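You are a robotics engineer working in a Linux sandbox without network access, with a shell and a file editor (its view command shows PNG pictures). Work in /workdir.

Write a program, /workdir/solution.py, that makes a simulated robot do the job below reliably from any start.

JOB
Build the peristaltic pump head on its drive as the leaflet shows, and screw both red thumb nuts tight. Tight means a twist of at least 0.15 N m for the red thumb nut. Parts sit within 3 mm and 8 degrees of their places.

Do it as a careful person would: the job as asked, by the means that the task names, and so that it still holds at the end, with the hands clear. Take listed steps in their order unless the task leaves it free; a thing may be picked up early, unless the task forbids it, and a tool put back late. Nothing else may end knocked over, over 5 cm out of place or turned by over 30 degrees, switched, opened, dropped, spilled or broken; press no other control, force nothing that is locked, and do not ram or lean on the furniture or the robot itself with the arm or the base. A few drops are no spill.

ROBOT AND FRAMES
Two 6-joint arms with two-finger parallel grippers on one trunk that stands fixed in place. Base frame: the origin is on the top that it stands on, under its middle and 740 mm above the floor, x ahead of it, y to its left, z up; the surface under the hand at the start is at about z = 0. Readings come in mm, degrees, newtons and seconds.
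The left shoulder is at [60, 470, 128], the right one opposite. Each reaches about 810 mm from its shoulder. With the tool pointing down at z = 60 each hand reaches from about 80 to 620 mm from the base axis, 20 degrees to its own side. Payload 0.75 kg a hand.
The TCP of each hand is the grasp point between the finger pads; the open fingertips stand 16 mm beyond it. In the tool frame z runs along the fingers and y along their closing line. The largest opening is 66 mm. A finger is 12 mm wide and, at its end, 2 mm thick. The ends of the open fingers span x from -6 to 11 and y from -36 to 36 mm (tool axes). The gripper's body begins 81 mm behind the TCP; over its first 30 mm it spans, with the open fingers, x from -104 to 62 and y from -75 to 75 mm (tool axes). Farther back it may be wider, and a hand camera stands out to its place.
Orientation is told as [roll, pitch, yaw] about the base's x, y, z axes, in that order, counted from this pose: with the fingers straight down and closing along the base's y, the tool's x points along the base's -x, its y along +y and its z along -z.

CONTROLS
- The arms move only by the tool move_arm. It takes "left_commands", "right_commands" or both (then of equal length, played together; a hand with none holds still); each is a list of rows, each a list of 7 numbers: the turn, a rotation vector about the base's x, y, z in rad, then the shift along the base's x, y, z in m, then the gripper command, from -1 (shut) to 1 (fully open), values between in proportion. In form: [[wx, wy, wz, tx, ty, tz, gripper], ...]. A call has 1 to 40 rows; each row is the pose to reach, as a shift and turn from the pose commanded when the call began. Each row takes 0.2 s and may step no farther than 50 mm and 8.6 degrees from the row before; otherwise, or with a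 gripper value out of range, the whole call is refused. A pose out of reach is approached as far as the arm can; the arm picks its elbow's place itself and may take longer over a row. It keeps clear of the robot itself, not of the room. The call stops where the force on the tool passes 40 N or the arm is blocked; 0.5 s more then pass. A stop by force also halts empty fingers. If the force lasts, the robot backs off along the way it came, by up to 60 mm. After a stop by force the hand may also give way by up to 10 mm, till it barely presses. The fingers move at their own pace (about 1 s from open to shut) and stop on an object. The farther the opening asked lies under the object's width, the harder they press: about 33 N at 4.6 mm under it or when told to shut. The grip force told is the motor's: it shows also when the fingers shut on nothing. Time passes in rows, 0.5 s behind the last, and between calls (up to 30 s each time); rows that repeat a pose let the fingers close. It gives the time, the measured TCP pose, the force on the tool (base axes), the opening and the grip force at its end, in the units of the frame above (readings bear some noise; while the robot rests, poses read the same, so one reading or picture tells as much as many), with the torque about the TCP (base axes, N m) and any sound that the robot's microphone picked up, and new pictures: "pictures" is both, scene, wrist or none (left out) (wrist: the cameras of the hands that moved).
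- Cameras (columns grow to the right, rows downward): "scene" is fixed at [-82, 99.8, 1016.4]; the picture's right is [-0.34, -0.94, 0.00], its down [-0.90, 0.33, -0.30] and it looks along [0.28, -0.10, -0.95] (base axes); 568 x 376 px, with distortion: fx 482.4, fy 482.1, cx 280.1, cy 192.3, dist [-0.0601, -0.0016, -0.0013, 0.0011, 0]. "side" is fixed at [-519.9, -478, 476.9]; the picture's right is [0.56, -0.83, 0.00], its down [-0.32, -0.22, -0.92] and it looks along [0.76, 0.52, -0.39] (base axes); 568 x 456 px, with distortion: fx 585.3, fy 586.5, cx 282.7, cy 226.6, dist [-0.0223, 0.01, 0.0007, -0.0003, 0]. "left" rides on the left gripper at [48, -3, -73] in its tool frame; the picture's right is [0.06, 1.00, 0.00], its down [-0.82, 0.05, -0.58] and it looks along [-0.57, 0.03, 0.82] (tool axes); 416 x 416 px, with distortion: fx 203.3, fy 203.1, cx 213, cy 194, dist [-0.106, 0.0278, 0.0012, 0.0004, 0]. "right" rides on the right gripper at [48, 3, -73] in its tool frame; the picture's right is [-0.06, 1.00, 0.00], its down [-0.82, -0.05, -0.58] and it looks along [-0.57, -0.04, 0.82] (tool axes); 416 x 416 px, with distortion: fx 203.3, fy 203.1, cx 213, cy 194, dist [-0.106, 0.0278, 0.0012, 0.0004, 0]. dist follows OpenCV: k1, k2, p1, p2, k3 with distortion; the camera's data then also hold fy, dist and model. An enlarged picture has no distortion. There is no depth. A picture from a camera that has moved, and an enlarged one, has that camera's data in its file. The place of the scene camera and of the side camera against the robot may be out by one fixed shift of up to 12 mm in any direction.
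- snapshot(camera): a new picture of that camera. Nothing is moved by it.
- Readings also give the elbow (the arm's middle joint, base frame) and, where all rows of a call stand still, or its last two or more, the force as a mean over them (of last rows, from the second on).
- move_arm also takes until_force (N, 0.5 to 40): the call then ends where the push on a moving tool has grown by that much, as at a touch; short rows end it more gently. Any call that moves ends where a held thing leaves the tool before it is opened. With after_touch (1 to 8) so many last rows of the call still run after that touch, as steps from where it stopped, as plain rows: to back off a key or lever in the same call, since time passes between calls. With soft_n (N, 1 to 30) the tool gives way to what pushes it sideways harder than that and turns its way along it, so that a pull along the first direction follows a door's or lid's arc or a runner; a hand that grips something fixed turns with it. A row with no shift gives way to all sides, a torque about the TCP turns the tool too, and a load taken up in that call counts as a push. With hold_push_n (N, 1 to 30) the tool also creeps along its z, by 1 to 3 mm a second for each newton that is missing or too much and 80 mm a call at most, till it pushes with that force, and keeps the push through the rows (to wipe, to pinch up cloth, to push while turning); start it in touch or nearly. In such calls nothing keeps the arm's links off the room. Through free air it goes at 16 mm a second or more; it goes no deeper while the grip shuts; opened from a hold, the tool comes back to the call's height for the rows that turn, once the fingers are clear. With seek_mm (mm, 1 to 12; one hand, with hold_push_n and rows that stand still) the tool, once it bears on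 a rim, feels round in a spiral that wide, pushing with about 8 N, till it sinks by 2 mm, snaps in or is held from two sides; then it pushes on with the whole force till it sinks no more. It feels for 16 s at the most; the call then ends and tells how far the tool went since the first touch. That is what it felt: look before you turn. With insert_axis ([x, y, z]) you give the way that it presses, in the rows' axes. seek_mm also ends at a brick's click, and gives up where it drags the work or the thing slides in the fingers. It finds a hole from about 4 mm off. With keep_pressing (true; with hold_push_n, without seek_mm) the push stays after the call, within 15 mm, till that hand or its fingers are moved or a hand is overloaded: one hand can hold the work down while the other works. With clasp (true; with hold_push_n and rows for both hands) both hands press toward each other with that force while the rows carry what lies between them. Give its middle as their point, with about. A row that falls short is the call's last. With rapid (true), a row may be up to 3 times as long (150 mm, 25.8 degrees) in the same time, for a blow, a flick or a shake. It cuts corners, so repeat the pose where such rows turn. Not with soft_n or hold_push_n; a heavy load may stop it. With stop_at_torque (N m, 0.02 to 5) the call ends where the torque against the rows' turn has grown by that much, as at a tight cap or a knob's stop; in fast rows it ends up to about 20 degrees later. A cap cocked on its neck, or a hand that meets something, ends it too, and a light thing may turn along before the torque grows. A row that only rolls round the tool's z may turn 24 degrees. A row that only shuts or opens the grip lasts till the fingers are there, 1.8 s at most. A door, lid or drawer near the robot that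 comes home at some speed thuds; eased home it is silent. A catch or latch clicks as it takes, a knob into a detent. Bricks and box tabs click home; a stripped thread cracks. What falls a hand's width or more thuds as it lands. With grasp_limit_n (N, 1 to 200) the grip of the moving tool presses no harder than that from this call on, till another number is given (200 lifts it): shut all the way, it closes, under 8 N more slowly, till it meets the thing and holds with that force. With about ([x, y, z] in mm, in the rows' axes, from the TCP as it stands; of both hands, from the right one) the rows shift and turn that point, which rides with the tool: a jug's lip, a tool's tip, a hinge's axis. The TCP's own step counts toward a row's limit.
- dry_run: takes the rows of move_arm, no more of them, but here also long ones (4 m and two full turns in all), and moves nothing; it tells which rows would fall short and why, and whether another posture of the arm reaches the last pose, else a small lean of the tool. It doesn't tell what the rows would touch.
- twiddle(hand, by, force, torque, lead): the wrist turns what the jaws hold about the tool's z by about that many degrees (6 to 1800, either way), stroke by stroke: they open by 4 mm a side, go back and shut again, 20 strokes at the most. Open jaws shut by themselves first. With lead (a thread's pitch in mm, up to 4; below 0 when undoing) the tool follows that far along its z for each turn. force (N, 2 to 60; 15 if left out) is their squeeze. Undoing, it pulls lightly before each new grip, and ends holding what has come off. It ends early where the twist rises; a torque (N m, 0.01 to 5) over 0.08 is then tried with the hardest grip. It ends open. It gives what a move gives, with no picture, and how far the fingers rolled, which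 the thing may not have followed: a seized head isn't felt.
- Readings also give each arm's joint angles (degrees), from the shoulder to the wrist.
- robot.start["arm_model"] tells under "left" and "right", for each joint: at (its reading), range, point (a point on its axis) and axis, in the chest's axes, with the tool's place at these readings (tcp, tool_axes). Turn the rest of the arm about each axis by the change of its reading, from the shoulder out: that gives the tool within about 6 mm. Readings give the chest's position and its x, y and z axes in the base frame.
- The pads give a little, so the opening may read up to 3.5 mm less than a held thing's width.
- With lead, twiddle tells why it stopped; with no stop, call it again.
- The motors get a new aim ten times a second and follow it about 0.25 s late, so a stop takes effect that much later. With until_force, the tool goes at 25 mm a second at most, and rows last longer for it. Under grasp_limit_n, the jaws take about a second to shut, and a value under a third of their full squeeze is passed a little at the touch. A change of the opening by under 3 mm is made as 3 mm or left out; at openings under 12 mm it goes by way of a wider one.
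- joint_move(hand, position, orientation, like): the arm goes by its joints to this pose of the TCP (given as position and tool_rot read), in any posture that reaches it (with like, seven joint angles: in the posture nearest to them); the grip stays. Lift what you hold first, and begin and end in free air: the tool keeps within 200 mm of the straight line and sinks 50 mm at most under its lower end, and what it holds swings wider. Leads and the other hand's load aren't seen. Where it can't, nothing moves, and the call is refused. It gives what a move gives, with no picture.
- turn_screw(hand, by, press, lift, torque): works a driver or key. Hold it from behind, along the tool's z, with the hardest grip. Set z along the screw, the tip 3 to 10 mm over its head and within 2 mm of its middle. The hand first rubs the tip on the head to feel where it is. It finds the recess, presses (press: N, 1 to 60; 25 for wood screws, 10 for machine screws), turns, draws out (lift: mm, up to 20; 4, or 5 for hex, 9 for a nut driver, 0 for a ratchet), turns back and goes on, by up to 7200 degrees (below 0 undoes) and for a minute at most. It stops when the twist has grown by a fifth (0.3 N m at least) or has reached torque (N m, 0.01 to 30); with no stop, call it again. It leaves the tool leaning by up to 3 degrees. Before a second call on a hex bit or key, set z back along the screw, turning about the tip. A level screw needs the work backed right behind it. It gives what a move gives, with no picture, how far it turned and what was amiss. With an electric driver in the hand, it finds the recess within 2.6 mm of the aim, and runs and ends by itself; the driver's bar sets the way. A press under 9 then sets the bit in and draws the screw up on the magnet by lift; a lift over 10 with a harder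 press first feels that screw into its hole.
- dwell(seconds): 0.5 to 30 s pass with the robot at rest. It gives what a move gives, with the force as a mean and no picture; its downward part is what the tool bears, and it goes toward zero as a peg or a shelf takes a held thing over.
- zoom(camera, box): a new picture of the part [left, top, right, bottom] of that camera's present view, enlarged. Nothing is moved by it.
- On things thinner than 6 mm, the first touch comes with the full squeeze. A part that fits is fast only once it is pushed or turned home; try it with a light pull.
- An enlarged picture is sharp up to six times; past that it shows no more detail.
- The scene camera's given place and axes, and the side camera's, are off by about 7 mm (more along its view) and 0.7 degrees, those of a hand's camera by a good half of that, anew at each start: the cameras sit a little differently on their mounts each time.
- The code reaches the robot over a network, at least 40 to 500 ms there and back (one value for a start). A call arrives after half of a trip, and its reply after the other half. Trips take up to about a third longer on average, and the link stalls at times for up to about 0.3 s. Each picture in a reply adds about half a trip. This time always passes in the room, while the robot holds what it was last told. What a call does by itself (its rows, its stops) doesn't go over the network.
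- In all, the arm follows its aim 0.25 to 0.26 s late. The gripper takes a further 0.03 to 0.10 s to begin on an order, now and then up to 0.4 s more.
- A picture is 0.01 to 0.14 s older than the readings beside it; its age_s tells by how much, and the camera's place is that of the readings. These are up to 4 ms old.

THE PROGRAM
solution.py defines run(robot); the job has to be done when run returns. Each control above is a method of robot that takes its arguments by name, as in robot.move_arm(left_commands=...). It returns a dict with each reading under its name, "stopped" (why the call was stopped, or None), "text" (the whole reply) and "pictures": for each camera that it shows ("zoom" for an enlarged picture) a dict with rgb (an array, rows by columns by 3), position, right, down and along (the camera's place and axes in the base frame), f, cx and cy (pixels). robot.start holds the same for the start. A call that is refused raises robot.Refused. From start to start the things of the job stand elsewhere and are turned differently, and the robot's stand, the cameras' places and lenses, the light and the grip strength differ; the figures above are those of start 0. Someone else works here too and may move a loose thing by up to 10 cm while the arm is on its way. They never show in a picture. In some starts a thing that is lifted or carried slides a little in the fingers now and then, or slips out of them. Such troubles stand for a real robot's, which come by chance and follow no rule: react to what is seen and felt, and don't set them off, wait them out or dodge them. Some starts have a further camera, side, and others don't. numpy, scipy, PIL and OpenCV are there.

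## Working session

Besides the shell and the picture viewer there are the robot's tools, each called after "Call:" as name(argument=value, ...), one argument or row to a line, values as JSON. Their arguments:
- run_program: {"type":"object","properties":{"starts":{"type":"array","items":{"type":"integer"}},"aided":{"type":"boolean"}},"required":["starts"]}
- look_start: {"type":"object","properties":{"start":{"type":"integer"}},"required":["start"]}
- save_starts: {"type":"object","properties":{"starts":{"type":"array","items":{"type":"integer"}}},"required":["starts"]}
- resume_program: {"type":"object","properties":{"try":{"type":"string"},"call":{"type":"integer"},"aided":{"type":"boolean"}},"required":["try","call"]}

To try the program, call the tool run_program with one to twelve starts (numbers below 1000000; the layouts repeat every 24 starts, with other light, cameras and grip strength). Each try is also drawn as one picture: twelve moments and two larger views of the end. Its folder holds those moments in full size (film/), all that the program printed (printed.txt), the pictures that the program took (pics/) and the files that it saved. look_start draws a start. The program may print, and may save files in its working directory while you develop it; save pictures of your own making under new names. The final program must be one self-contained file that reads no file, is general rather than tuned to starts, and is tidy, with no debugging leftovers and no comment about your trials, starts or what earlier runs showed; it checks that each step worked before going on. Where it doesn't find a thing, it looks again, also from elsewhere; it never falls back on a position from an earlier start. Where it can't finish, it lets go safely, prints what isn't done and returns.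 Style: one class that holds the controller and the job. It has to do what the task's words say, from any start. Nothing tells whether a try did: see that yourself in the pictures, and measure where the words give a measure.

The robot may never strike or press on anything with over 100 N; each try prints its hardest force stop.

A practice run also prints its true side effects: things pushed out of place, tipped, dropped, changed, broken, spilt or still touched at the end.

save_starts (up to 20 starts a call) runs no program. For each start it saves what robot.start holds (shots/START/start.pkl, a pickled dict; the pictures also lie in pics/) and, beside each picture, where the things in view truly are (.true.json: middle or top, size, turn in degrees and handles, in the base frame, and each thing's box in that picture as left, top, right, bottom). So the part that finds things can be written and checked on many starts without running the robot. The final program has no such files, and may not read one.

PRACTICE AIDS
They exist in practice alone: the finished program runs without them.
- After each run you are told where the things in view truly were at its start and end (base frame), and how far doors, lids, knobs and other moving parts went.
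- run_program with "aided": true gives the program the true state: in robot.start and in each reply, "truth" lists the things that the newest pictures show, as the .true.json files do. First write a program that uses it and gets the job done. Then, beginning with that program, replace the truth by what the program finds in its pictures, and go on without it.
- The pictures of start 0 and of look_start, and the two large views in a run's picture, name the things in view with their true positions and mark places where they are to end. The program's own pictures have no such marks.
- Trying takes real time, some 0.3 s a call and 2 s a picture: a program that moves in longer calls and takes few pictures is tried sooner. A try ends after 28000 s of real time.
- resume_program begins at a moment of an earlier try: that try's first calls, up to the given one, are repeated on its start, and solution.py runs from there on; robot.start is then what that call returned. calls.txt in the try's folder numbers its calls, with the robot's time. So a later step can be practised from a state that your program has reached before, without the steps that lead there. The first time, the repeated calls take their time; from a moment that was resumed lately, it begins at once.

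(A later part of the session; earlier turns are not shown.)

```bash
cd /workdir && cat build.sh && ./build.sh && wc solution.py && grep -n '^class \|^def \|^import \|^from ' solution.py && awk 'length>120' solution.py | wc -l && grep -n 'open(\|pickle\|print(' solution.py
```

```text
#!/bin/bash
# usage: build.sh [tail files]
cd /workdir; cat src/*.py "$@" > solution.py; python3 -m py_compile solution.py && wc -l solution.py
2004 solution.py
  2004  12734 102134 solution.py
3:from functools import lru_cache
4:from itertools import product
5:from types import SimpleNamespace
7:import cv2
8:import numpy as np
9:from scipy.ndimage import gaussian_filter1d
10:from scipy.optimize import least_squares
11:from scipy.spatial.transform import Rotation
18:def frame(rot=None, pos=(0.0, 0.0, 0.0)):
27:def turn(vector):
31:def turn_of(rot):
35:def about_z(degrees):
39:def inverse(pose):
43:def carry(pose, points):
47:def yaw_of(pose):
51:def tilt_of(pose):
55:def wrap(angle, period=360.0):
59:def unit(vector):
64:def cross(a, b):
68:def swing_between(start, end):
74:def gap(start, end):
79:def view_of(picture):
91:def project(view, points):
104:def rays(view, pixels):
111:def on_level(view, pixels, height):
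117:def in_picture(view, pixels, margin=0.0):
123:def sampled(image, pixels, border=cv2.BORDER_CONSTANT):
138:def new_shape():
142:def solid(kind, z0, z1, bottom, top=None):
147:def add_edge(shape, points, along, normal_a, normal_b, tint, crease):
153:def add_ring(shape, centre, before, corner, after, tint, crease=False, span=(0.0, 360.0)):
165:def add_line(shape, start, end, normal_a, normal_b, tint, crease=False, pitch=2.0):
172:def add_turned(shape, centre, profile, tint, creases=(), bare=()):
184:def add_pin(shape, centre, radius, foot, top, chamfer):
189:def add_bore(shape, centre, radius, sink, top, tint=ANY):
196:def distance(solids, points):
215:def skin(solids, pitch):
235:def finished(shape, pitch=6.0):
243:def body(*solids, pitch=20.0):
249:def stacked(*layers):
262:def outline(shape, eye):
287:def self_hidden(shape, points, eye):
294:def screened(points, eye, screens):
311:def find_edges(view, pixels, normals, tints, reach):
334:def match_edges(shape, pose, view, reach, screens=()):
356:def misses(match, pose):
360:def nudged(pose, step):
364:def fit_shape(shape, guess, view, reaches, spread, screens=()):
400:def disc_shape(radius, height, chamfer, tint):
408:def rotor_shape():
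421:def plate_shape():
430:def roller_shape(tint):
436:def nut_shape():
449:def cassette_shape():
474:def housing_shape(profile):
488:def drive_shape():
509:def mast_shape():
518:def rest_shape():
546:def new_thing(kind, pose, doubt=0.0, loose=False):
551:def middle_of(thing):
555:def is_lying(pose):
559:def upended(shape, pose):
563:def likewise(part, pose):
572:def floor_under(point, things):
580:def lowest(shape, pose):
592:def new_arm(name, start):
614:def take_readings(arm, reply):
623:def forward(arm, joints):
635:def solve(arm, pose, joints):
647:def roll_of(arm):
652:def rolled(arm, joints, degrees):
656:def foot_error(arm, errors):
661:def true_pose(arm, joints=None, errors=None):
668:def joints_along(arm, poses):
677:def give(arm, joints):
684:def commands(arm, stations):
702:def rows_of(poses, opening):
712:def trimmed(arm, miss, point):
721:def posture(arm, pose):
739:def strain(arm, pose):
749:def tool_pose(position, yaw, swing=(0.0, 0.0, 0.0)):
753:def heading_of(tool):
757:def glide(arm, start, goal, pace=30.0):
771:def finger_shape(opening):
784:def finger_solids(opening, side):
801:def hand_shape(opening):
810:def camera_mount(arm, view):
824:def calibrate(arms, sightings):
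844:def sighting(view, fit):
850:def placed(view):
872:def chroma(view):
878:def table_colour(view):
884:def colours(view):
898:def bright_spots(view, level):
908:def blobs(view, colour, floor=0.0):
924:def chart(views, colour, level, screens):
942:def best_match(ground, stencil, radius):
956:def leaflet_stencil(points):
963:def cassette_stencil(points):
968:def rest_stencil(points):
973:def merit(fit):
978:def filled(view, kind, pose, colour=None):
987:def best_fit(kind, guesses, view, reach, spread, screens=()):
1001:def fit_near(shape, guess, view, reaches, spread, screens=()):
1010:def fit_held(part, view):
1023:def either_way_up(fit, view, screens):
1029:def fit_drive(kind, view, pixel, height):
1036:def recognise(view, kinds, pixel, screens, floor):
1063:def grip_table(point, depth, across, width, play, yaws, leans, cost=0.0):
1100:def backed_off(tool, length):
1104:def raised(pose, height):
1108:def levelled(pose, height):
1113:def apart(pose, other):
1118:def room(arm, tool, opening, things, load=None, floor=0.0):
1136:def hold_cost(arm, part, pose, tool, opening, things, putting=False):
1152:def best_put(arm, part, in_tool, opening, places, things):
1164:def best_transfer(arms, part, places, things, square=False):
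1183:def sweep(arm, opening, things):
1197:def free_spots(table, radius, arms, things):
1217:def lying_at(shape, rot, spot):
1222:def open_ground(arm):
1226:def within_reach(arm, position, yaw):
1236:def route(arm, goal, opening, things, roundabout):
1301:def holes_of(part):
1306:def places_of(base, seats):
1311:def entry_of(kind, seat):
1316:def is_tight(twists):
1322:class PumpBuilder:
2003:def run(robot):
0
1895:                print(setback)
1965:                print(setback)
1994:            print("Gave up: %s. Not done: %s." % (trouble, ", ".join(ORDER[self.done:])))
2000:                print(trouble)
```

```bash
cd /workdir; wc -l src/*.py
```

```text
    15 src/0_head.py
   374 src/a_vision.py
   194 src/b_parts.py
   274 src/c_arms.py
   203 src/d_finding.py
   223 src/e_planning.py
   721 src/m_control.py
  2004 total
```

```bash
cd /workdir && sed -n 1,590p solution.py
```

```text
"""Builds the peristaltic pump head on its drive and tightens both thumb nuts."""

from functools import lru_cache
from itertools import product
from types import SimpleNamespace

import cv2
import numpy as np
from scipy.ndimage import gaussian_filter1d
from scipy.optimize import least_squares
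from scipy.spatial.transform import Rotation

UP = np.array([0.0, 0.0, 1.0])


# ---------------------------------------------------------------- frames and cameras

def frame(rot=None, pos=(0.0, 0.0, 0.0)):
    """A 4 x 4 pose from a rotation matrix and a position."""
    pose = np.eye(4)
    if rot is not None:
        pose[:3, :3] = rot
    pose[:3, 3] = pos
    return pose


def turn(vector):
    return cv2.Rodrigues(np.array(vector, float))[0]


def turn_of(rot):
    return Rotation.from_matrix(rot).as_rotvec()


def about_z(degrees):
    return turn([0.0, 0.0, np.radians(degrees)])


def inverse(pose):
    return np.linalg.inv(pose)


def carry(pose, points):
    return np.asarray(points, float) @ pose[:3, :3].T + pose[:3, 3]


def yaw_of(pose):
    return np.degrees(np.arctan2(pose[1, 0] - pose[0, 1], pose[0, 0] + pose[1, 1]))


def tilt_of(pose):
    return np.degrees(np.arccos(np.clip(pose[2, 2], -1.0, 1.0)))


def wrap(angle, period=360.0):
    return (angle + period / 2) % period - period / 2


def unit(vector):
    vector = np.asarray(vector, float)
    return vector / (np.linalg.norm(vector, axis=-1, keepdims=True) + 1e-12)


def cross(a, b):
    return np.array([a[1] * b[2] - a[2] * b[1], a[2] * b[0] - a[0] * b[2], a[0] * b[1] - a[1] * b[0]])


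def swing_between(start, end):
    """The shortest turn from one direction to another."""
    axis = cross(start, end)
    return unit(axis) * np.arctan2(np.linalg.norm(axis), np.dot(start, end))


def gap(start, end):
    """The shift and the turn from one pose to another."""
    return np.concatenate([end[:3, 3] - start[:3, 3], turn_of(end[:3, :3] @ start[:3, :3].T)])


def view_of(picture):
    """A picture with its lens data and its camera's pose (columns: right, down, along)."""
    axes = np.column_stack([picture["right"], picture["down"], picture["along"]])
    left, _, right = np.linalg.svd(axes)
    dist = picture.get("dist")
    return SimpleNamespace(
        rgb=np.asarray(picture["rgb"], np.float32), pose=frame(left @ right, picture["position"]),
        focal=np.array([picture["f"], picture.get("fy") or picture["f"]], float),
        centre=np.array([picture["cx"], picture["cy"]], float),
        dist=np.zeros(5) if dist is None else np.asarray(dist, float), screens=[], masks=None)


def project(view, points):
    """Pixels of points; those behind or far beside the camera land far outside the picture."""
    local = (np.asarray(points, float) - view.pose[:3, 3]) @ view.pose[:3, :3]
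    depth = np.maximum(local[..., 2], 1e-3)
    x, y = np.clip(local[..., 0] / depth, -3, 3), np.clip(local[..., 1] / depth, -3, 3)
    k1, k2, p1, p2, k3 = view.dist
    r2 = np.minimum(x * x + y * y, 2.5)
    radial = 1 + r2 * (k1 + r2 * (k2 + r2 * k3))
    bent = np.stack([x * radial + 2 * p1 * x * y + p2 * (r2 + 2 * x * x),
                     y * radial + p1 * (r2 + 2 * y * y) + 2 * p2 * x * y], axis=-1)
    return bent * view.focal + view.centre


def rays(view, pixels):
    """Unit directions of the sight lines through pixels."""
    matrix = np.array([[view.focal[0], 0, view.centre[0]], [0, view.focal[1], view.centre[1]], [0, 0, 1]])
    flat = cv2.undistortPoints(np.asarray(pixels, float).reshape(-1, 1, 2), matrix, view.dist).reshape(-1, 2)
    return unit(np.column_stack([flat, np.ones(len(flat))]) @ view.pose[:3, :3].T)


def on_level(view, pixels, height):
    """Where the sight lines through pixels meet a level plane."""
    ways = rays(view, pixels)
    return view.pose[:3, 3] + ways * ((height - view.pose[2, 3]) / np.minimum(ways[:, 2], -1e-3))[:, None]


def in_picture(view, pixels, margin=0.0):
    rows, columns = view.rgb.shape[:2]
    return ((pixels[..., 0] > margin) & (pixels[..., 0] < columns - 1 - margin)
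            & (pixels[..., 1] > margin) & (pixels[..., 1] < rows - 1 - margin))


def sampled(image, pixels, border=cv2.BORDER_CONSTANT):
    """An image's values at a table of pixels."""
    return cv2.remap(image, pixels.astype(np.float32), None, cv2.INTER_LINEAR, borderMode=border)


# ---------------------------------------------------------------- shapes
# A shape is a set of edge samples, each with the normals of the two faces that meet there,
# plus the round walls whose outline depends on the viewpoint, and solids that hide things.
# An edge's tint is the colour direction in which the part stands out from its surroundings.
# Wide searches use a rough shape without the fine detail, where there is one.

ANY, BLUE, RED, BRASS, DARK, LIGHT, GREY = range(7)
TINTS = np.array([[0, 0, 0], [0, -1, 1], [1, -1, 0], [1, 0, -1], [-0.3, -0.5, -0.2], [1, 0, 0], [2, -2, 0]], float)


def new_shape():
    return SimpleNamespace(edges=[], walls=[], solids=[], hollows=[], rough=None)


def solid(kind, z0, z1, bottom, top=None):
    """A box (x0, x1, y0, y1), a cone (x, y, radius) or a half ring (inner, outer), which may taper."""
    return kind, z0, z1, np.array(bottom, float), None if top is None else np.subtract(top, bottom)


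def add_edge(shape, points, along, normal_a, normal_b, tint, crease):
    count = len(points)
    columns = [np.broadcast_to(np.asarray(v, float), (count, 3)) for v in (points, along, normal_a, normal_b)]
    shape.edges.append(np.column_stack(columns + [np.full(count, tint), np.full(count, float(crease))]))


def add_ring(shape, centre, before, corner, after, tint, crease=False, span=(0.0, 360.0)):
    """The circular edge at one corner (r, z) of a turned profile that has its material on the left."""
    count = int((24 if corner[0] < 6 else 56 if corner[0] < 15 else 112) * (span[1] - span[0]) / 360)
    angle = np.radians(span[0] + (np.arange(count) + 0.5) * (span[1] - span[0]) / count)
    out = np.column_stack([np.cos(angle), np.sin(angle), np.zeros(count)])
    normals = []
    for start, end in ((before, corner), (corner, after)):
        step = unit(np.subtract(end, start))
        normals.append(out * step[1] - UP * step[0])
    add_edge(shape, out * corner[0] + [centre[0], centre[1], corner[1]], np.cross(UP, out), *normals, tint, crease)


def add_line(shape, start, end, normal_a, normal_b, tint, crease=False, pitch=2.0):
    start, end = np.asarray(start, float), np.asarray(end, float)
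    count = int(max(4, round(np.linalg.norm(end - start) / pitch)))
    share = ((np.arange(count) + 0.5) / count)[:, None]
    add_edge(shape, start + share * (end - start), unit(end - start), normal_a, normal_b, tint, crease)


def add_turned(shape, centre, profile, tint, creases=(), bare=()):
    """An upright turned solid; its profile (r, z) runs from the bottom outward, up and back inward."""
    for i in range(1, len(profile) - 1):
        if i not in bare:
            add_ring(shape, centre, *profile[i - 1:i + 2], tint, i in creases)
    for (r0, z0), (r1, z1) in zip(profile, profile[1:]):
        if z1 > z0:
            shape.solids.append(solid("cone", z0, z1, (*centre, r0), None if r0 == r1 else (*centre, r1)))
            if r0 == r1 and z1 - z0 > 3:
                shape.walls.append((centre[0], centre[1], r0, z0, z1, tint))


def add_pin(shape, centre, radius, foot, top, chamfer):
    profile = [(0, foot), (radius, foot), (radius, top - chamfer), (radius - chamfer, top), (0, top)]
    add_turned(shape, centre, profile, ANY, creases=(2, 3), bare=(1,))


def add_bore(shape, centre, radius, sink, top, tint=ANY):
    """The mouth of a countersunk hole."""
    profile = [(radius + 2 * sink, top), (radius + sink, top), (radius, top - sink), (radius, top - 2 * sink)]
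    add_ring(shape, centre, *profile[1:], tint, True)
    shape.hollows.append(solid("cone", top - sink, top + 1e-3, (*centre, radius), (*centre, radius + sink)))


def distance(solids, points):
    """About how far points lie outside the solids; negative inside."""
    x, y, z = points[..., 0], points[..., 1], points[..., 2]
    least = np.full(x.shape, np.inf)
    for kind, z0, z1, size, taper in solids:
        if taper is not None:
            share = np.clip((z - z0) / (z1 - z0), 0, 1)
            size = [start + share * change if change else start for start, change in zip(size, taper)]
        if kind == "box":
            aside = np.maximum(np.maximum(size[0] - x, x - size[1]), np.maximum(size[2] - y, y - size[3]))
        elif kind == "cone":
            aside = np.hypot(x - size[0], y - size[1]) - size[2]
        else:
            radius = np.hypot(x, y)
            aside = np.maximum(np.maximum(size[0] - radius, radius - size[1]), -y)
        least = np.minimum(least, np.maximum(aside, np.maximum(z0 - z, z - z1)))
    return least


def skin(solids, pitch):
    """Points on the solids' sides, about pitch apart."""
    def spaced(start, end, length):
        return np.linspace(start, end, int(np.ceil(length / pitch)) + 1)

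    points = []
    for kind, z0, z1, bottom, taper in solids:
        for z in spaced(z0, z1, z1 - z0):
            size = bottom if taper is None else bottom + taper * (z - z0) / (z1 - z0)
            if kind == "box":
                xs, ys = spaced(*size[:2], size[1] - size[0]), spaced(*size[2:], size[3] - size[2])
                points += [(x, y, z) for x in xs for y in ys if z in (z0, z1) or x in size[:2] or y in size[2:]]
            elif kind == "cone":
                points += [(size[0] + size[2] * np.cos(a), size[1] + size[2] * np.sin(a), z)
                           for a in spaced(0, 2 * np.pi, 2 * np.pi * size[2] + pitch)[1:]]
            else:
                points += [(r * np.cos(a), r * np.sin(a), z) for r in size for a in spaced(0, np.pi, np.pi * r)]
    return np.array(points)


def finished(shape, pitch=6.0):
    """The shape with its skin and the ball that holds it."""
    shape.skin = skin(shape.solids, pitch)
    shape.middle = (shape.skin.min(0) + shape.skin.max(0)) / 2
    shape.radius = np.linalg.norm(shape.skin - shape.middle, axis=1).max()
    return shape


def body(*solids, pitch=20.0):
    shape = new_shape()
    shape.solids += solids
    return finished(shape, pitch)


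def stacked(*layers):
    """Shapes, each raised by a height, as one shape."""
    whole = new_shape()
    for shape, lift in layers:
        whole.edges += [edge + lift * np.eye(edge.shape[1])[2] for edge in shape.edges]
        whole.walls += [(x, y, radius, z0 + lift, z1 + lift, tint) for x, y, radius, z0, z1, tint in shape.walls]
        whole.solids += [(kind, z0 + lift, z1 + lift, *sizes) for kind, z0, z1, *sizes in shape.solids]
        whole.hollows += [(kind, z0 + lift, z1 + lift, *sizes) for kind, z0, z1, *sizes in shape.hollows]
    if layers[0][0].rough:
        whole.rough = stacked(*((shape.rough or shape, lift) for shape, lift in layers))
    return finished(whole)


def outline(shape, eye):
    """Edge samples for an eye in the shape's frame: place, direction, outward normal, tint, and which count."""
    table = np.vstack(shape.edges)
    points, along, normal_a, normal_b = (table[:, i:i + 3] for i in (0, 3, 6, 9))
    sight = unit(eye - points)
    front_a, front_b = (normal_a * sight).sum(1), (normal_b * sight).sum(1)
    contour = front_a * front_b < 0
    counts = contour | ((table[:, 13] > 0) & (front_a > 0) & (front_b > 0))
    parts = [(points, along, normal_a + normal_b, np.where(contour, table[:, 12], ANY), counts)]
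    for x, y, radius, z0, z1, tint in shape.walls:
        toward = eye[:2] - (x, y)
        spread = np.arccos(min(1.0, radius / (np.linalg.norm(toward) + 1e-9)))
        for angle in np.arctan2(toward[1], toward[0]) + np.array([spread, -spread]):
            out = np.array([np.cos(angle), np.sin(angle), 0.0])
            heights = np.linspace(z0, z1, 12)[1:-1]
            each = np.ones((10, 1))
            parts.append((out * radius + [x, y, 0] + heights[:, None] * UP, each * UP, each * out,
                          np.full(10, tint), np.full(10, spread > 0.5)))
    points, along, out, tint, counts = (np.concatenate(column) for column in zip(*parts))
    return points, along, out, tint.astype(int), counts


SIGHT_STEPS = np.concatenate([np.arange(0.7, 8, 1.2), np.arange(9, 30, 2.0), np.arange(30, 90, 4.0)])


def self_hidden(shape, points, eye):
    if not shape.solids:
        return np.zeros(len(points), bool)
    path = points[:, None] + unit(eye - points)[:, None] * SIGHT_STEPS[SIGHT_STEPS < 2 * shape.radius, None]
    return ((distance(shape.solids, path) < -0.03) & (distance(shape.hollows, path) > 0.03)).any(1)


def screened(points, eye, screens):
    """Which points are hidden from an eye by screens, (shape, pose, margin) each."""
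    blocked = np.zeros(len(points), bool)
    ways, lengths = unit(eye - points), np.linalg.norm(eye - points, axis=1)
    for shape, pose, margin in screens:
        toward, radius = carry(pose, shape.middle) - points, shape.radius + margin
        along = (toward * ways).sum(1)
        near = ~blocked & (along > -radius) & (np.linalg.norm(toward - along[:, None] * ways, axis=1) < radius)
        if near.any():
            steps = np.clip(along[near, None] + np.arange(-radius, radius, 2.0), 0, lengths[near, None])
            path = points[near, None] + ways[near, None] * steps[..., None]
            blocked[near] = (distance(shape.solids, carry(inverse(pose), path)) < margin).any(1)
    return blocked


# ---------------------------------------------------------------- fitting shapes to pictures

def find_edges(view, pixels, normals, tints, reach):
    """Distance along each normal to the likeliest edge within reach, and that edge's strength."""
    steps = np.arange(-reach - 3, reach + 4, dtype=float)
    sideways = np.column_stack([-normals[:, 1], normals[:, 0]])
    lines = pixels[:, None] + steps[:, None] * normals[:, None]
    profile = sum(sampled(view.rgb, lines + shift * sideways[:, None], cv2.BORDER_REPLICATE)
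                  for shift in (-1.2, 0.0, 1.2)) / 3
    slopes = []
    for values in (np.log(profile + 14.0), profile):
        rise = -gaussian_filter1d(values, 0.9, axis=1, order=1, mode="nearest")
        tinted = np.einsum("nmc,nc->nm", rise, TINTS[tints])
        slopes.append(np.where((tints == ANY)[:, None], np.sqrt((rise ** 2).mean(2)), np.maximum(tinted, 0)))
    relative, plain = slopes
    peak = np.zeros(relative.shape, bool)
    peak[:, 3:-3] = (relative[:, 3:-3] >= relative[:, 2:-4]) & (relative[:, 3:-3] > relative[:, 4:-2])
    best = np.argmax(peak * np.sqrt(relative) * np.exp(-0.5 * (steps / (reach + 0.5)) ** 2), axis=1)
    each = np.arange(len(best))
    window = np.clip(best[:, None] + np.arange(-2, 3), 0, len(steps) - 1)
    mass = plain[each[:, None], window]
    mass = np.maximum(mass - 0.4 * mass.max(1, keepdims=True), 0) + 1e-9
    return (mass * steps[window]).sum(1) / mass.sum(1), relative[each, best] * peak[each, best]


def match_edges(shape, pose, view, reach, screens=()):
    """Pair the shape's visible edge samples with edges in a picture, within reach (mm)."""
    eye = carry(inverse(pose), view.pose[:3, 3])
    points, along, out, tints, counts = outline(shape, eye)
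    index = np.flatnonzero(counts & in_picture(view, project(view, carry(pose, points)), 5))
    index = index[~screened(carry(pose, points[index]), view.pose[:3, 3], [*screens, *view.screens])]
    index = index[~self_hidden(shape, points[index], eye)]
    if len(index) < 3:
        return None
    points, along, out, tints = points[index], along[index], out[index], tints[index]
    pixels = project(view, carry(pose, points))
    tangent = unit(project(view, carry(pose, points + 0.1 * along)) - pixels)
    normals = np.column_stack([tangent[:, 1], -tangent[:, 0]])
    outward = project(view, carry(pose, points + 0.1 * out)) - pixels
    normals[(outward * normals).sum(1) < 0] *= -1
    scale = view.focal[0] / np.median(np.linalg.norm(points - eye, axis=1))
    reach = int(np.clip(round(reach * scale), 2, 60))
    offsets, strength = find_edges(view, pixels, normals, tints, reach)
    return SimpleNamespace(view=view, points=points, normals=normals, reach=reach, slack=max(1.0, 0.3 * scale),
                           spots=pixels + offsets[:, None] * normals, weight=np.clip((strength - 0.008) / 0.03, 0, 1))


def misses(match, pose):
    return ((project(match.view, carry(pose, match.points)) - match.spots) * match.normals).sum(1)


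def nudged(pose, step):
    return frame(turn(step[3:]) @ pose[:3, :3], pose[:3, 3] + step[:3])


def fit_shape(shape, guess, view, reaches, spread, screens=()):
    """Fit a shape's pose to a picture, narrowing the search through reaches (mm).

    spread tells how well the guess is known: mm along, then degrees about, the three axes.
    The result's share is the part of the visible outline that lies on an edge in the picture.
    """
    pose = guess.copy()
    prior = 1 / np.concatenate([spread[:3], np.radians(spread[3:])])
    probes = np.diag([0.01] * 3 + [1e-4] * 3)
    for reach in reaches:
        match = match_edges(shape.rough if shape.rough and reach > 2.5 else shape, pose, view, reach, screens)
        if match is None:
            return SimpleNamespace(pose=guess, share=0.0, count=0, error=np.array(spread, float), match=None)
        miss = misses(match, pose)
        slope = np.column_stack([(misses(match, nudged(pose, probe)) - miss) / probe.sum() for probe in probes])
        for narrowing in (0.6, 0.4, 0.25, 0.2):
            width = max(0.6, narrowing * match.reach)
            weight = match.weight / (1 + (miss / (1.5 * width)) ** 2) ** 2 / (2.5 * width) ** 2
            firmness = np.diag(prior ** 2) + slope.T @ (slope * weight[:, None])
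            pose = nudged(pose, np.linalg.solve(firmness, -prior ** 2 * gap(guess, pose) - slope.T @ (weight * miss)))
            miss = misses(match, pose)
    good = (np.abs(miss) < match.slack) & (match.weight > 0.25)
    error = np.sqrt(np.diag(np.linalg.inv(firmness))) * np.array([1, 1, 1] + [180 / np.pi] * 3)
    return SimpleNamespace(pose=pose, share=good.mean(), count=int(good.sum()), error=error, match=match)


# ---------------------------------------------------------------- the parts (mm)

DECK = 66.0                      # height of the drive's top
COLLAR, SHAFT_TOP, STUD_TOP = DECK + 3.2, DECK + 49.7, DECK + 36.2
STUD, DOWELS = (0.0, 64.0), ((42.0, -26.0), (-42.0, -26.0))
PINS = ((21.0, 0.0), (0.0, 21.0), (-21.0, 0.0), (0.0, -21.0))
ROTOR_DISC, ROTOR_HUB, ROTOR_PIN, NUT_NECK = 6.0, 25.7, 32.0, 4.5
SLAB = 6.0                       # height of the rest's slab


def disc_shape(radius, height, chamfer, tint):
    shape = new_shape()
    profile = [(0, 0), (radius - chamfer, 0), (radius, chamfer), (radius, height - chamfer),
               (radius - chamfer, height), (0, height)]
    add_turned(shape, (0, 0), profile, tint, creases=(3,))
    return finished(shape)


def rotor_shape():
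    shape = disc_shape(29.0, ROTOR_DISC, 0.5, BLUE)
    shape.rough = disc_shape(29.0, ROTOR_DISC, 0.5, BLUE)
    add_turned(shape, (0, 0), [(0, ROTOR_DISC), (10.5, ROTOR_DISC), (10.5, ROTOR_HUB), (0, ROTOR_HUB)],
               ANY, creases=(2,), bare=(1,))
    shape.walls.pop()
    for quarter, pin in enumerate(PINS):
        add_pin(shape, pin, 2.5, ROTOR_DISC, ROTOR_PIN, 1.0)
        side = about_z(90 * quarter)
        add_line(shape, side @ [5.3, -4.5, ROTOR_HUB], side @ [5.3, 4.5, ROTOR_HUB], UP, -side[:, 0], ANY, True, 1.0)
    return finished(shape)


def plate_shape():
    shape = disc_shape(29.0, 8.0, 0.47, BLUE)
    shape.rough = disc_shape(29.0, 8.0, 0.47, BLUE)
    for pin in PINS:
        add_bore(shape, pin, 2.92, 0.95, 8.0)
    add_bore(shape, (0, 0), 3.42, 0.95, 8.0)
    return finished(shape)


def roller_shape(tint):
    shape = disc_shape(8.0, 19.0, 0.6, tint)
    add_bore(shape, (0, 0), 2.73, 1.03, 19.0)
    return finished(shape)


def nut_shape():
    shape = new_shape()
    add_turned(shape, (0, 0), [(3.35, 0), (6.4, 0), (6.8, 0.4), (6.8, NUT_NECK), (0, NUT_NECK)],
               ANY, creases=(1,), bare=(3,))
    add_turned(shape, (0, 0), [(0, NUT_NECK), (9.55, NUT_NECK), (9.9, 4.85), (9.9, 13.65), (9.55, 14.0), (0, 14.0)],
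               RED, creases=(1, 4))
    add_bore(shape, (0, 0), 3.35, 0.4, 14.0)
    add_ring(shape, (0, 0), (3.35, 2.0), (3.35, 1.0), (4.35, 0), ANY, True)
    add_ring(shape, (0, 0), (3.35, 1.0), (4.35, 0), (6.4, 0), ANY, True)
    shape.hollows.append(solid("cone", -1e-3, 1.0, (0, 0, 4.35), (0, 0, 3.35)))
    return finished(shape)


def cassette_shape():
    shape = new_shape()
    outer, inner, height, foot = 49.0, 35.0, 26.0, -35.9
    for level, face, profile in ((height, UP, [(outer, 0), (outer, height), (0, height)]),
                                 (0.0, -UP, [(0, 0), (outer, 0), (outer, height)])):
        on_top = level > 0
        add_line(shape, (-9, 76, level), (9, 76, level), face, (0, 1, 0), DARK, on_top)
        for side, span in ((1, (0, 74)), (-1, (106, 180))):
            add_ring(shape, (0, 0), *profile, DARK, on_top, span)
            add_line(shape, (side * outer, foot, level), (side * outer, 0, level), face, (side, 0, 0), DARK, on_top)
            add_line(shape, (side * 12, 49, level), (side * 12, 72, level), face, (side, 0, 0), DARK, on_top)
            add_line(shape, (side * 48, foot, level), (side * 37, foot, level), face, (0, -1, 0), DARK, on_top)
    add_ring(shape, (0, 0), (outer, height), (inner, height), (inner, 0), ANY, True, (0, 180))
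    for side, dowel in zip((1, -1), DOWELS):
        add_line(shape, (side * inner, -30, height), (side * inner, 0, height), UP, (-side, 0, 0), ANY, True)
        add_line(shape, (side * outer, foot, 1), (side * outer, foot, 25), (0, -1, 0), (side, 0, 0), DARK)
        add_bore(shape, dowel, 2.91, 1.0, height)
        shape.solids += [solid("box", 0, height, (*sorted((side * inner, side * outer)), foot, 0)),
                         solid("box", 12, 23, (*sorted((side * 28.5, side * inner)), foot - 14, 0))]
    add_bore(shape, STUD, 3.35, 1.0, height)
    shape.solids += [solid("arc", 0, height, (inner, outer)), solid("arc", 12, 20, (28.5, inner)),
                     solid("box", 0, height, (-12, 12, 40, 76))]
    return finished(shape)


def housing_shape(profile):
    """The drive's box and collar; the profile (half width, z) runs from the bottom outward, up and back inward."""
    shape = new_shape()
    for quarter in range(4):
        out, along = about_z(90 * quarter).T[:2]
        for before, corner, after in zip(profile, profile[1:], profile[2:]):
            middle = out * (corner[0] + 6 * (quarter % 2)) + (0, 14, corner[1])
            normals = [out * step[1] - UP * step[0] for step in unit(np.diff([before, corner, after], axis=0))]
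            on_deck = corner[1] == DECK
            add_line(shape, middle - 62 * along, middle + 62 * along, *normals, ANY if on_deck else GREY, on_deck, 3.0)
    add_turned(shape, (0, 0), [(0, DECK), (10.7, DECK), (10.7, COLLAR - 0.3), (10.4, COLLAR), (0, COLLAR)], BRASS)
    return shape


def drive_shape():
    """The drive, with its origin on the table under the shaft and its y toward the stud."""
    shape = housing_shape([(0, 5), (68, 5), (70, 9), (70, 59.5), (69.2, 61.6), (66.1, 64), (66.1, DECK), (0, DECK)])
    shape.rough = finished(housing_shape([(0, 5), (69.5, 5), (69, 63), (0, 63)]))
    square, taper = DECK + 23.3, DECK + 26.2
    for quarter in range(4):
        side = about_z(90 * quarter)
        slope = side @ unit([2.9, 0, 1.8])
        add_line(shape, side @ [4.95, 4.95, COLLAR + 1], side @ [4.95, 4.95, square - 1], *side.T[:2], ANY, True)
        add_line(shape, side @ [4.95, -4, square], side @ [4.95, 4, square], side[:, 0], slope, ANY, True)
        add_line(shape, side @ [4.95, -4, COLLAR], side @ [4.95, 4, COLLAR], side[:, 0], UP, ANY, True)
    shape.solids += [solid("box", 9, 59.5, (-70, 70, -62, 90)), solid("box", 5, DECK, (-66, 66, -58, 86)),
                     solid("box", COLLAR, square, (-4.95, 4.95, -4.95, 4.95)),
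                     solid("box", square, taper, (-3.2, 3.2, -3.2, 3.2))]
    add_pin(shape, (0, 0), 2.93, taper, SHAFT_TOP, 1.0)
    add_pin(shape, STUD, 2.93, DECK, STUD_TOP, 1.0)
    for dowel in DOWELS:
        add_pin(shape, dowel, 2.35, DECK, DECK + 14, 0.8)
    return finished(shape)


def mast_shape():
    """The robot's own trunk."""
    shape = new_shape()
    add_turned(shape, (0, 0), [(0, 0), (49, 0), (49, 45), (0, 45)], GREY)
    shape.solids += [solid("cone", 45, 64, (0, 0, 44)), solid("cone", 64, 86, (0, 0, 32)),
                     solid("box", 86, 104, (-23, 23, -23, 23)), solid("cone", 104, 500, (0, 0, 19), (-155, 0, 24))]
    return finished(shape, 20.0)


def rest_shape():
    """The slab with two pedestals that the plate lies on."""
    shape = new_shape()
    for quarter in range(4):
        (out, along), (half, length) = about_z(90 * quarter).T[:2], ((84, 42), (42, 84))[quarter % 2]
        for level, face in ((0.0, -UP), (SLAB, UP)):
            middle = half * out + level * UP
            add_line(shape, middle - (length - 4) * along, middle + (length - 4) * along, out, face, GREY, pitch=4.0)
    shape.solids += [solid("box", 0, SLAB, (-84, 84, -42, 42)),
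                     solid("cone", SLAB, 18, (44, 0, 15)), solid("cone", SLAB, 18, (-44, 0, 15))]
    return finished(shape, 20.0)


SHAPES = {
    "rotor": rotor_shape(), "plate": plate_shape(), "roller": roller_shape(LIGHT), "nut": nut_shape(),
    "held roller": roller_shape(ANY),
    "cassette": cassette_shape(), "drive": drive_shape(), "mast": mast_shape(), "rest": rest_shape(),
    "leaflet": body(solid("box", 0, 265, (-210, 210, -96, 96), (-210, 210, 48, 96))),
    "arm foot": body(solid("cone", 0, 22, (0, 0, 110)), solid("cone", 22, 85, (0, 0, 72)),
                     solid("cone", 85, 175, (0, 0, 50))),
    "guard": body(solid("cone", 0, 88, (0, 0, 120))),       # round an arm's foot, where the robot may refuse to go
}
SHAPES["drive with plate"] = stacked(
    (SHAPES["drive"], 0.0), (SHAPES["rotor"].rough, COLLAR), (SHAPES["plate"].rough, COLLAR + ROTOR_HUB),
    (body(solid("cone", ROTOR_DISC, ROTOR_HUB, (0, 0, 28.0))), COLLAR))
SHAPES["drive with cassette"] = stacked((SHAPES["drive with plate"], 0.0), (SHAPES["cassette"], DECK))


def new_thing(kind, pose, doubt=0.0, loose=False):
    """Something in the room; doubt tells by how much (mm) it may be out of that pose."""
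    return SimpleNamespace(kind=kind, shape=SHAPES[kind], pose=pose, doubt=doubt, loose=loose, strikes=0)


def middle_of(thing):
    return carry(thing.pose, thing.shape.middle)


def is_lying(pose):
    return 45 < tilt_of(pose) < 135


def upended(shape, pose):
    return pose @ frame(turn([np.pi, 0.0, 0.0]), 2 * shape.middle[2] * UP)


def likewise(part, pose):
    """Of the poses in which a part looks the same, one with its former top on top, and level if it lies on its side."""
    if part.kind in ("roller", "plate") and pose[:3, 2] @ (part.pose[:3, 2] + UP) < 0:
        pose = upended(part.shape, pose)
    if part.kind in ("roller", "nut") and is_lying(pose):
        pose = pose @ frame(about_z(np.degrees(np.arctan2(pose[2, 1], pose[2, 0]))))
    return pose


def floor_under(point, things):
    """The height of the highest fixed thing below a point, or else of the table."""
    heights = np.arange(0.0, point[2])
    line = point * [1, 1, 0] + heights[:, None] * UP
    return max(heights[distance(thing.shape.solids, carry(inverse(thing.pose), line)) < 0.5].max(initial=0.0)
               for thing in things if not thing.loose)


def lowest(shape, pose):
    return carry(pose, shape.skin)[:, 2].min()


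# ---------------------------------------------------------------- the arms

FINGERTIP, FULL_OPENING = 16.0, 66.0       # tool z of the fingertips, and the jaws' widest gap
DOWN = np.diag([-1.0, 1.0, -1.0])
# How far an arm may differ from its readings: six joints, its foot's shift and its foot's tilt.
ARM_SPREAD = np.concatenate([np.radians([1.5, 0.7, 0.7, 3.5, 2.5, 3.0]), [6.0, 4.0, 1.5], np.radians([0.35, 0.35])])
```

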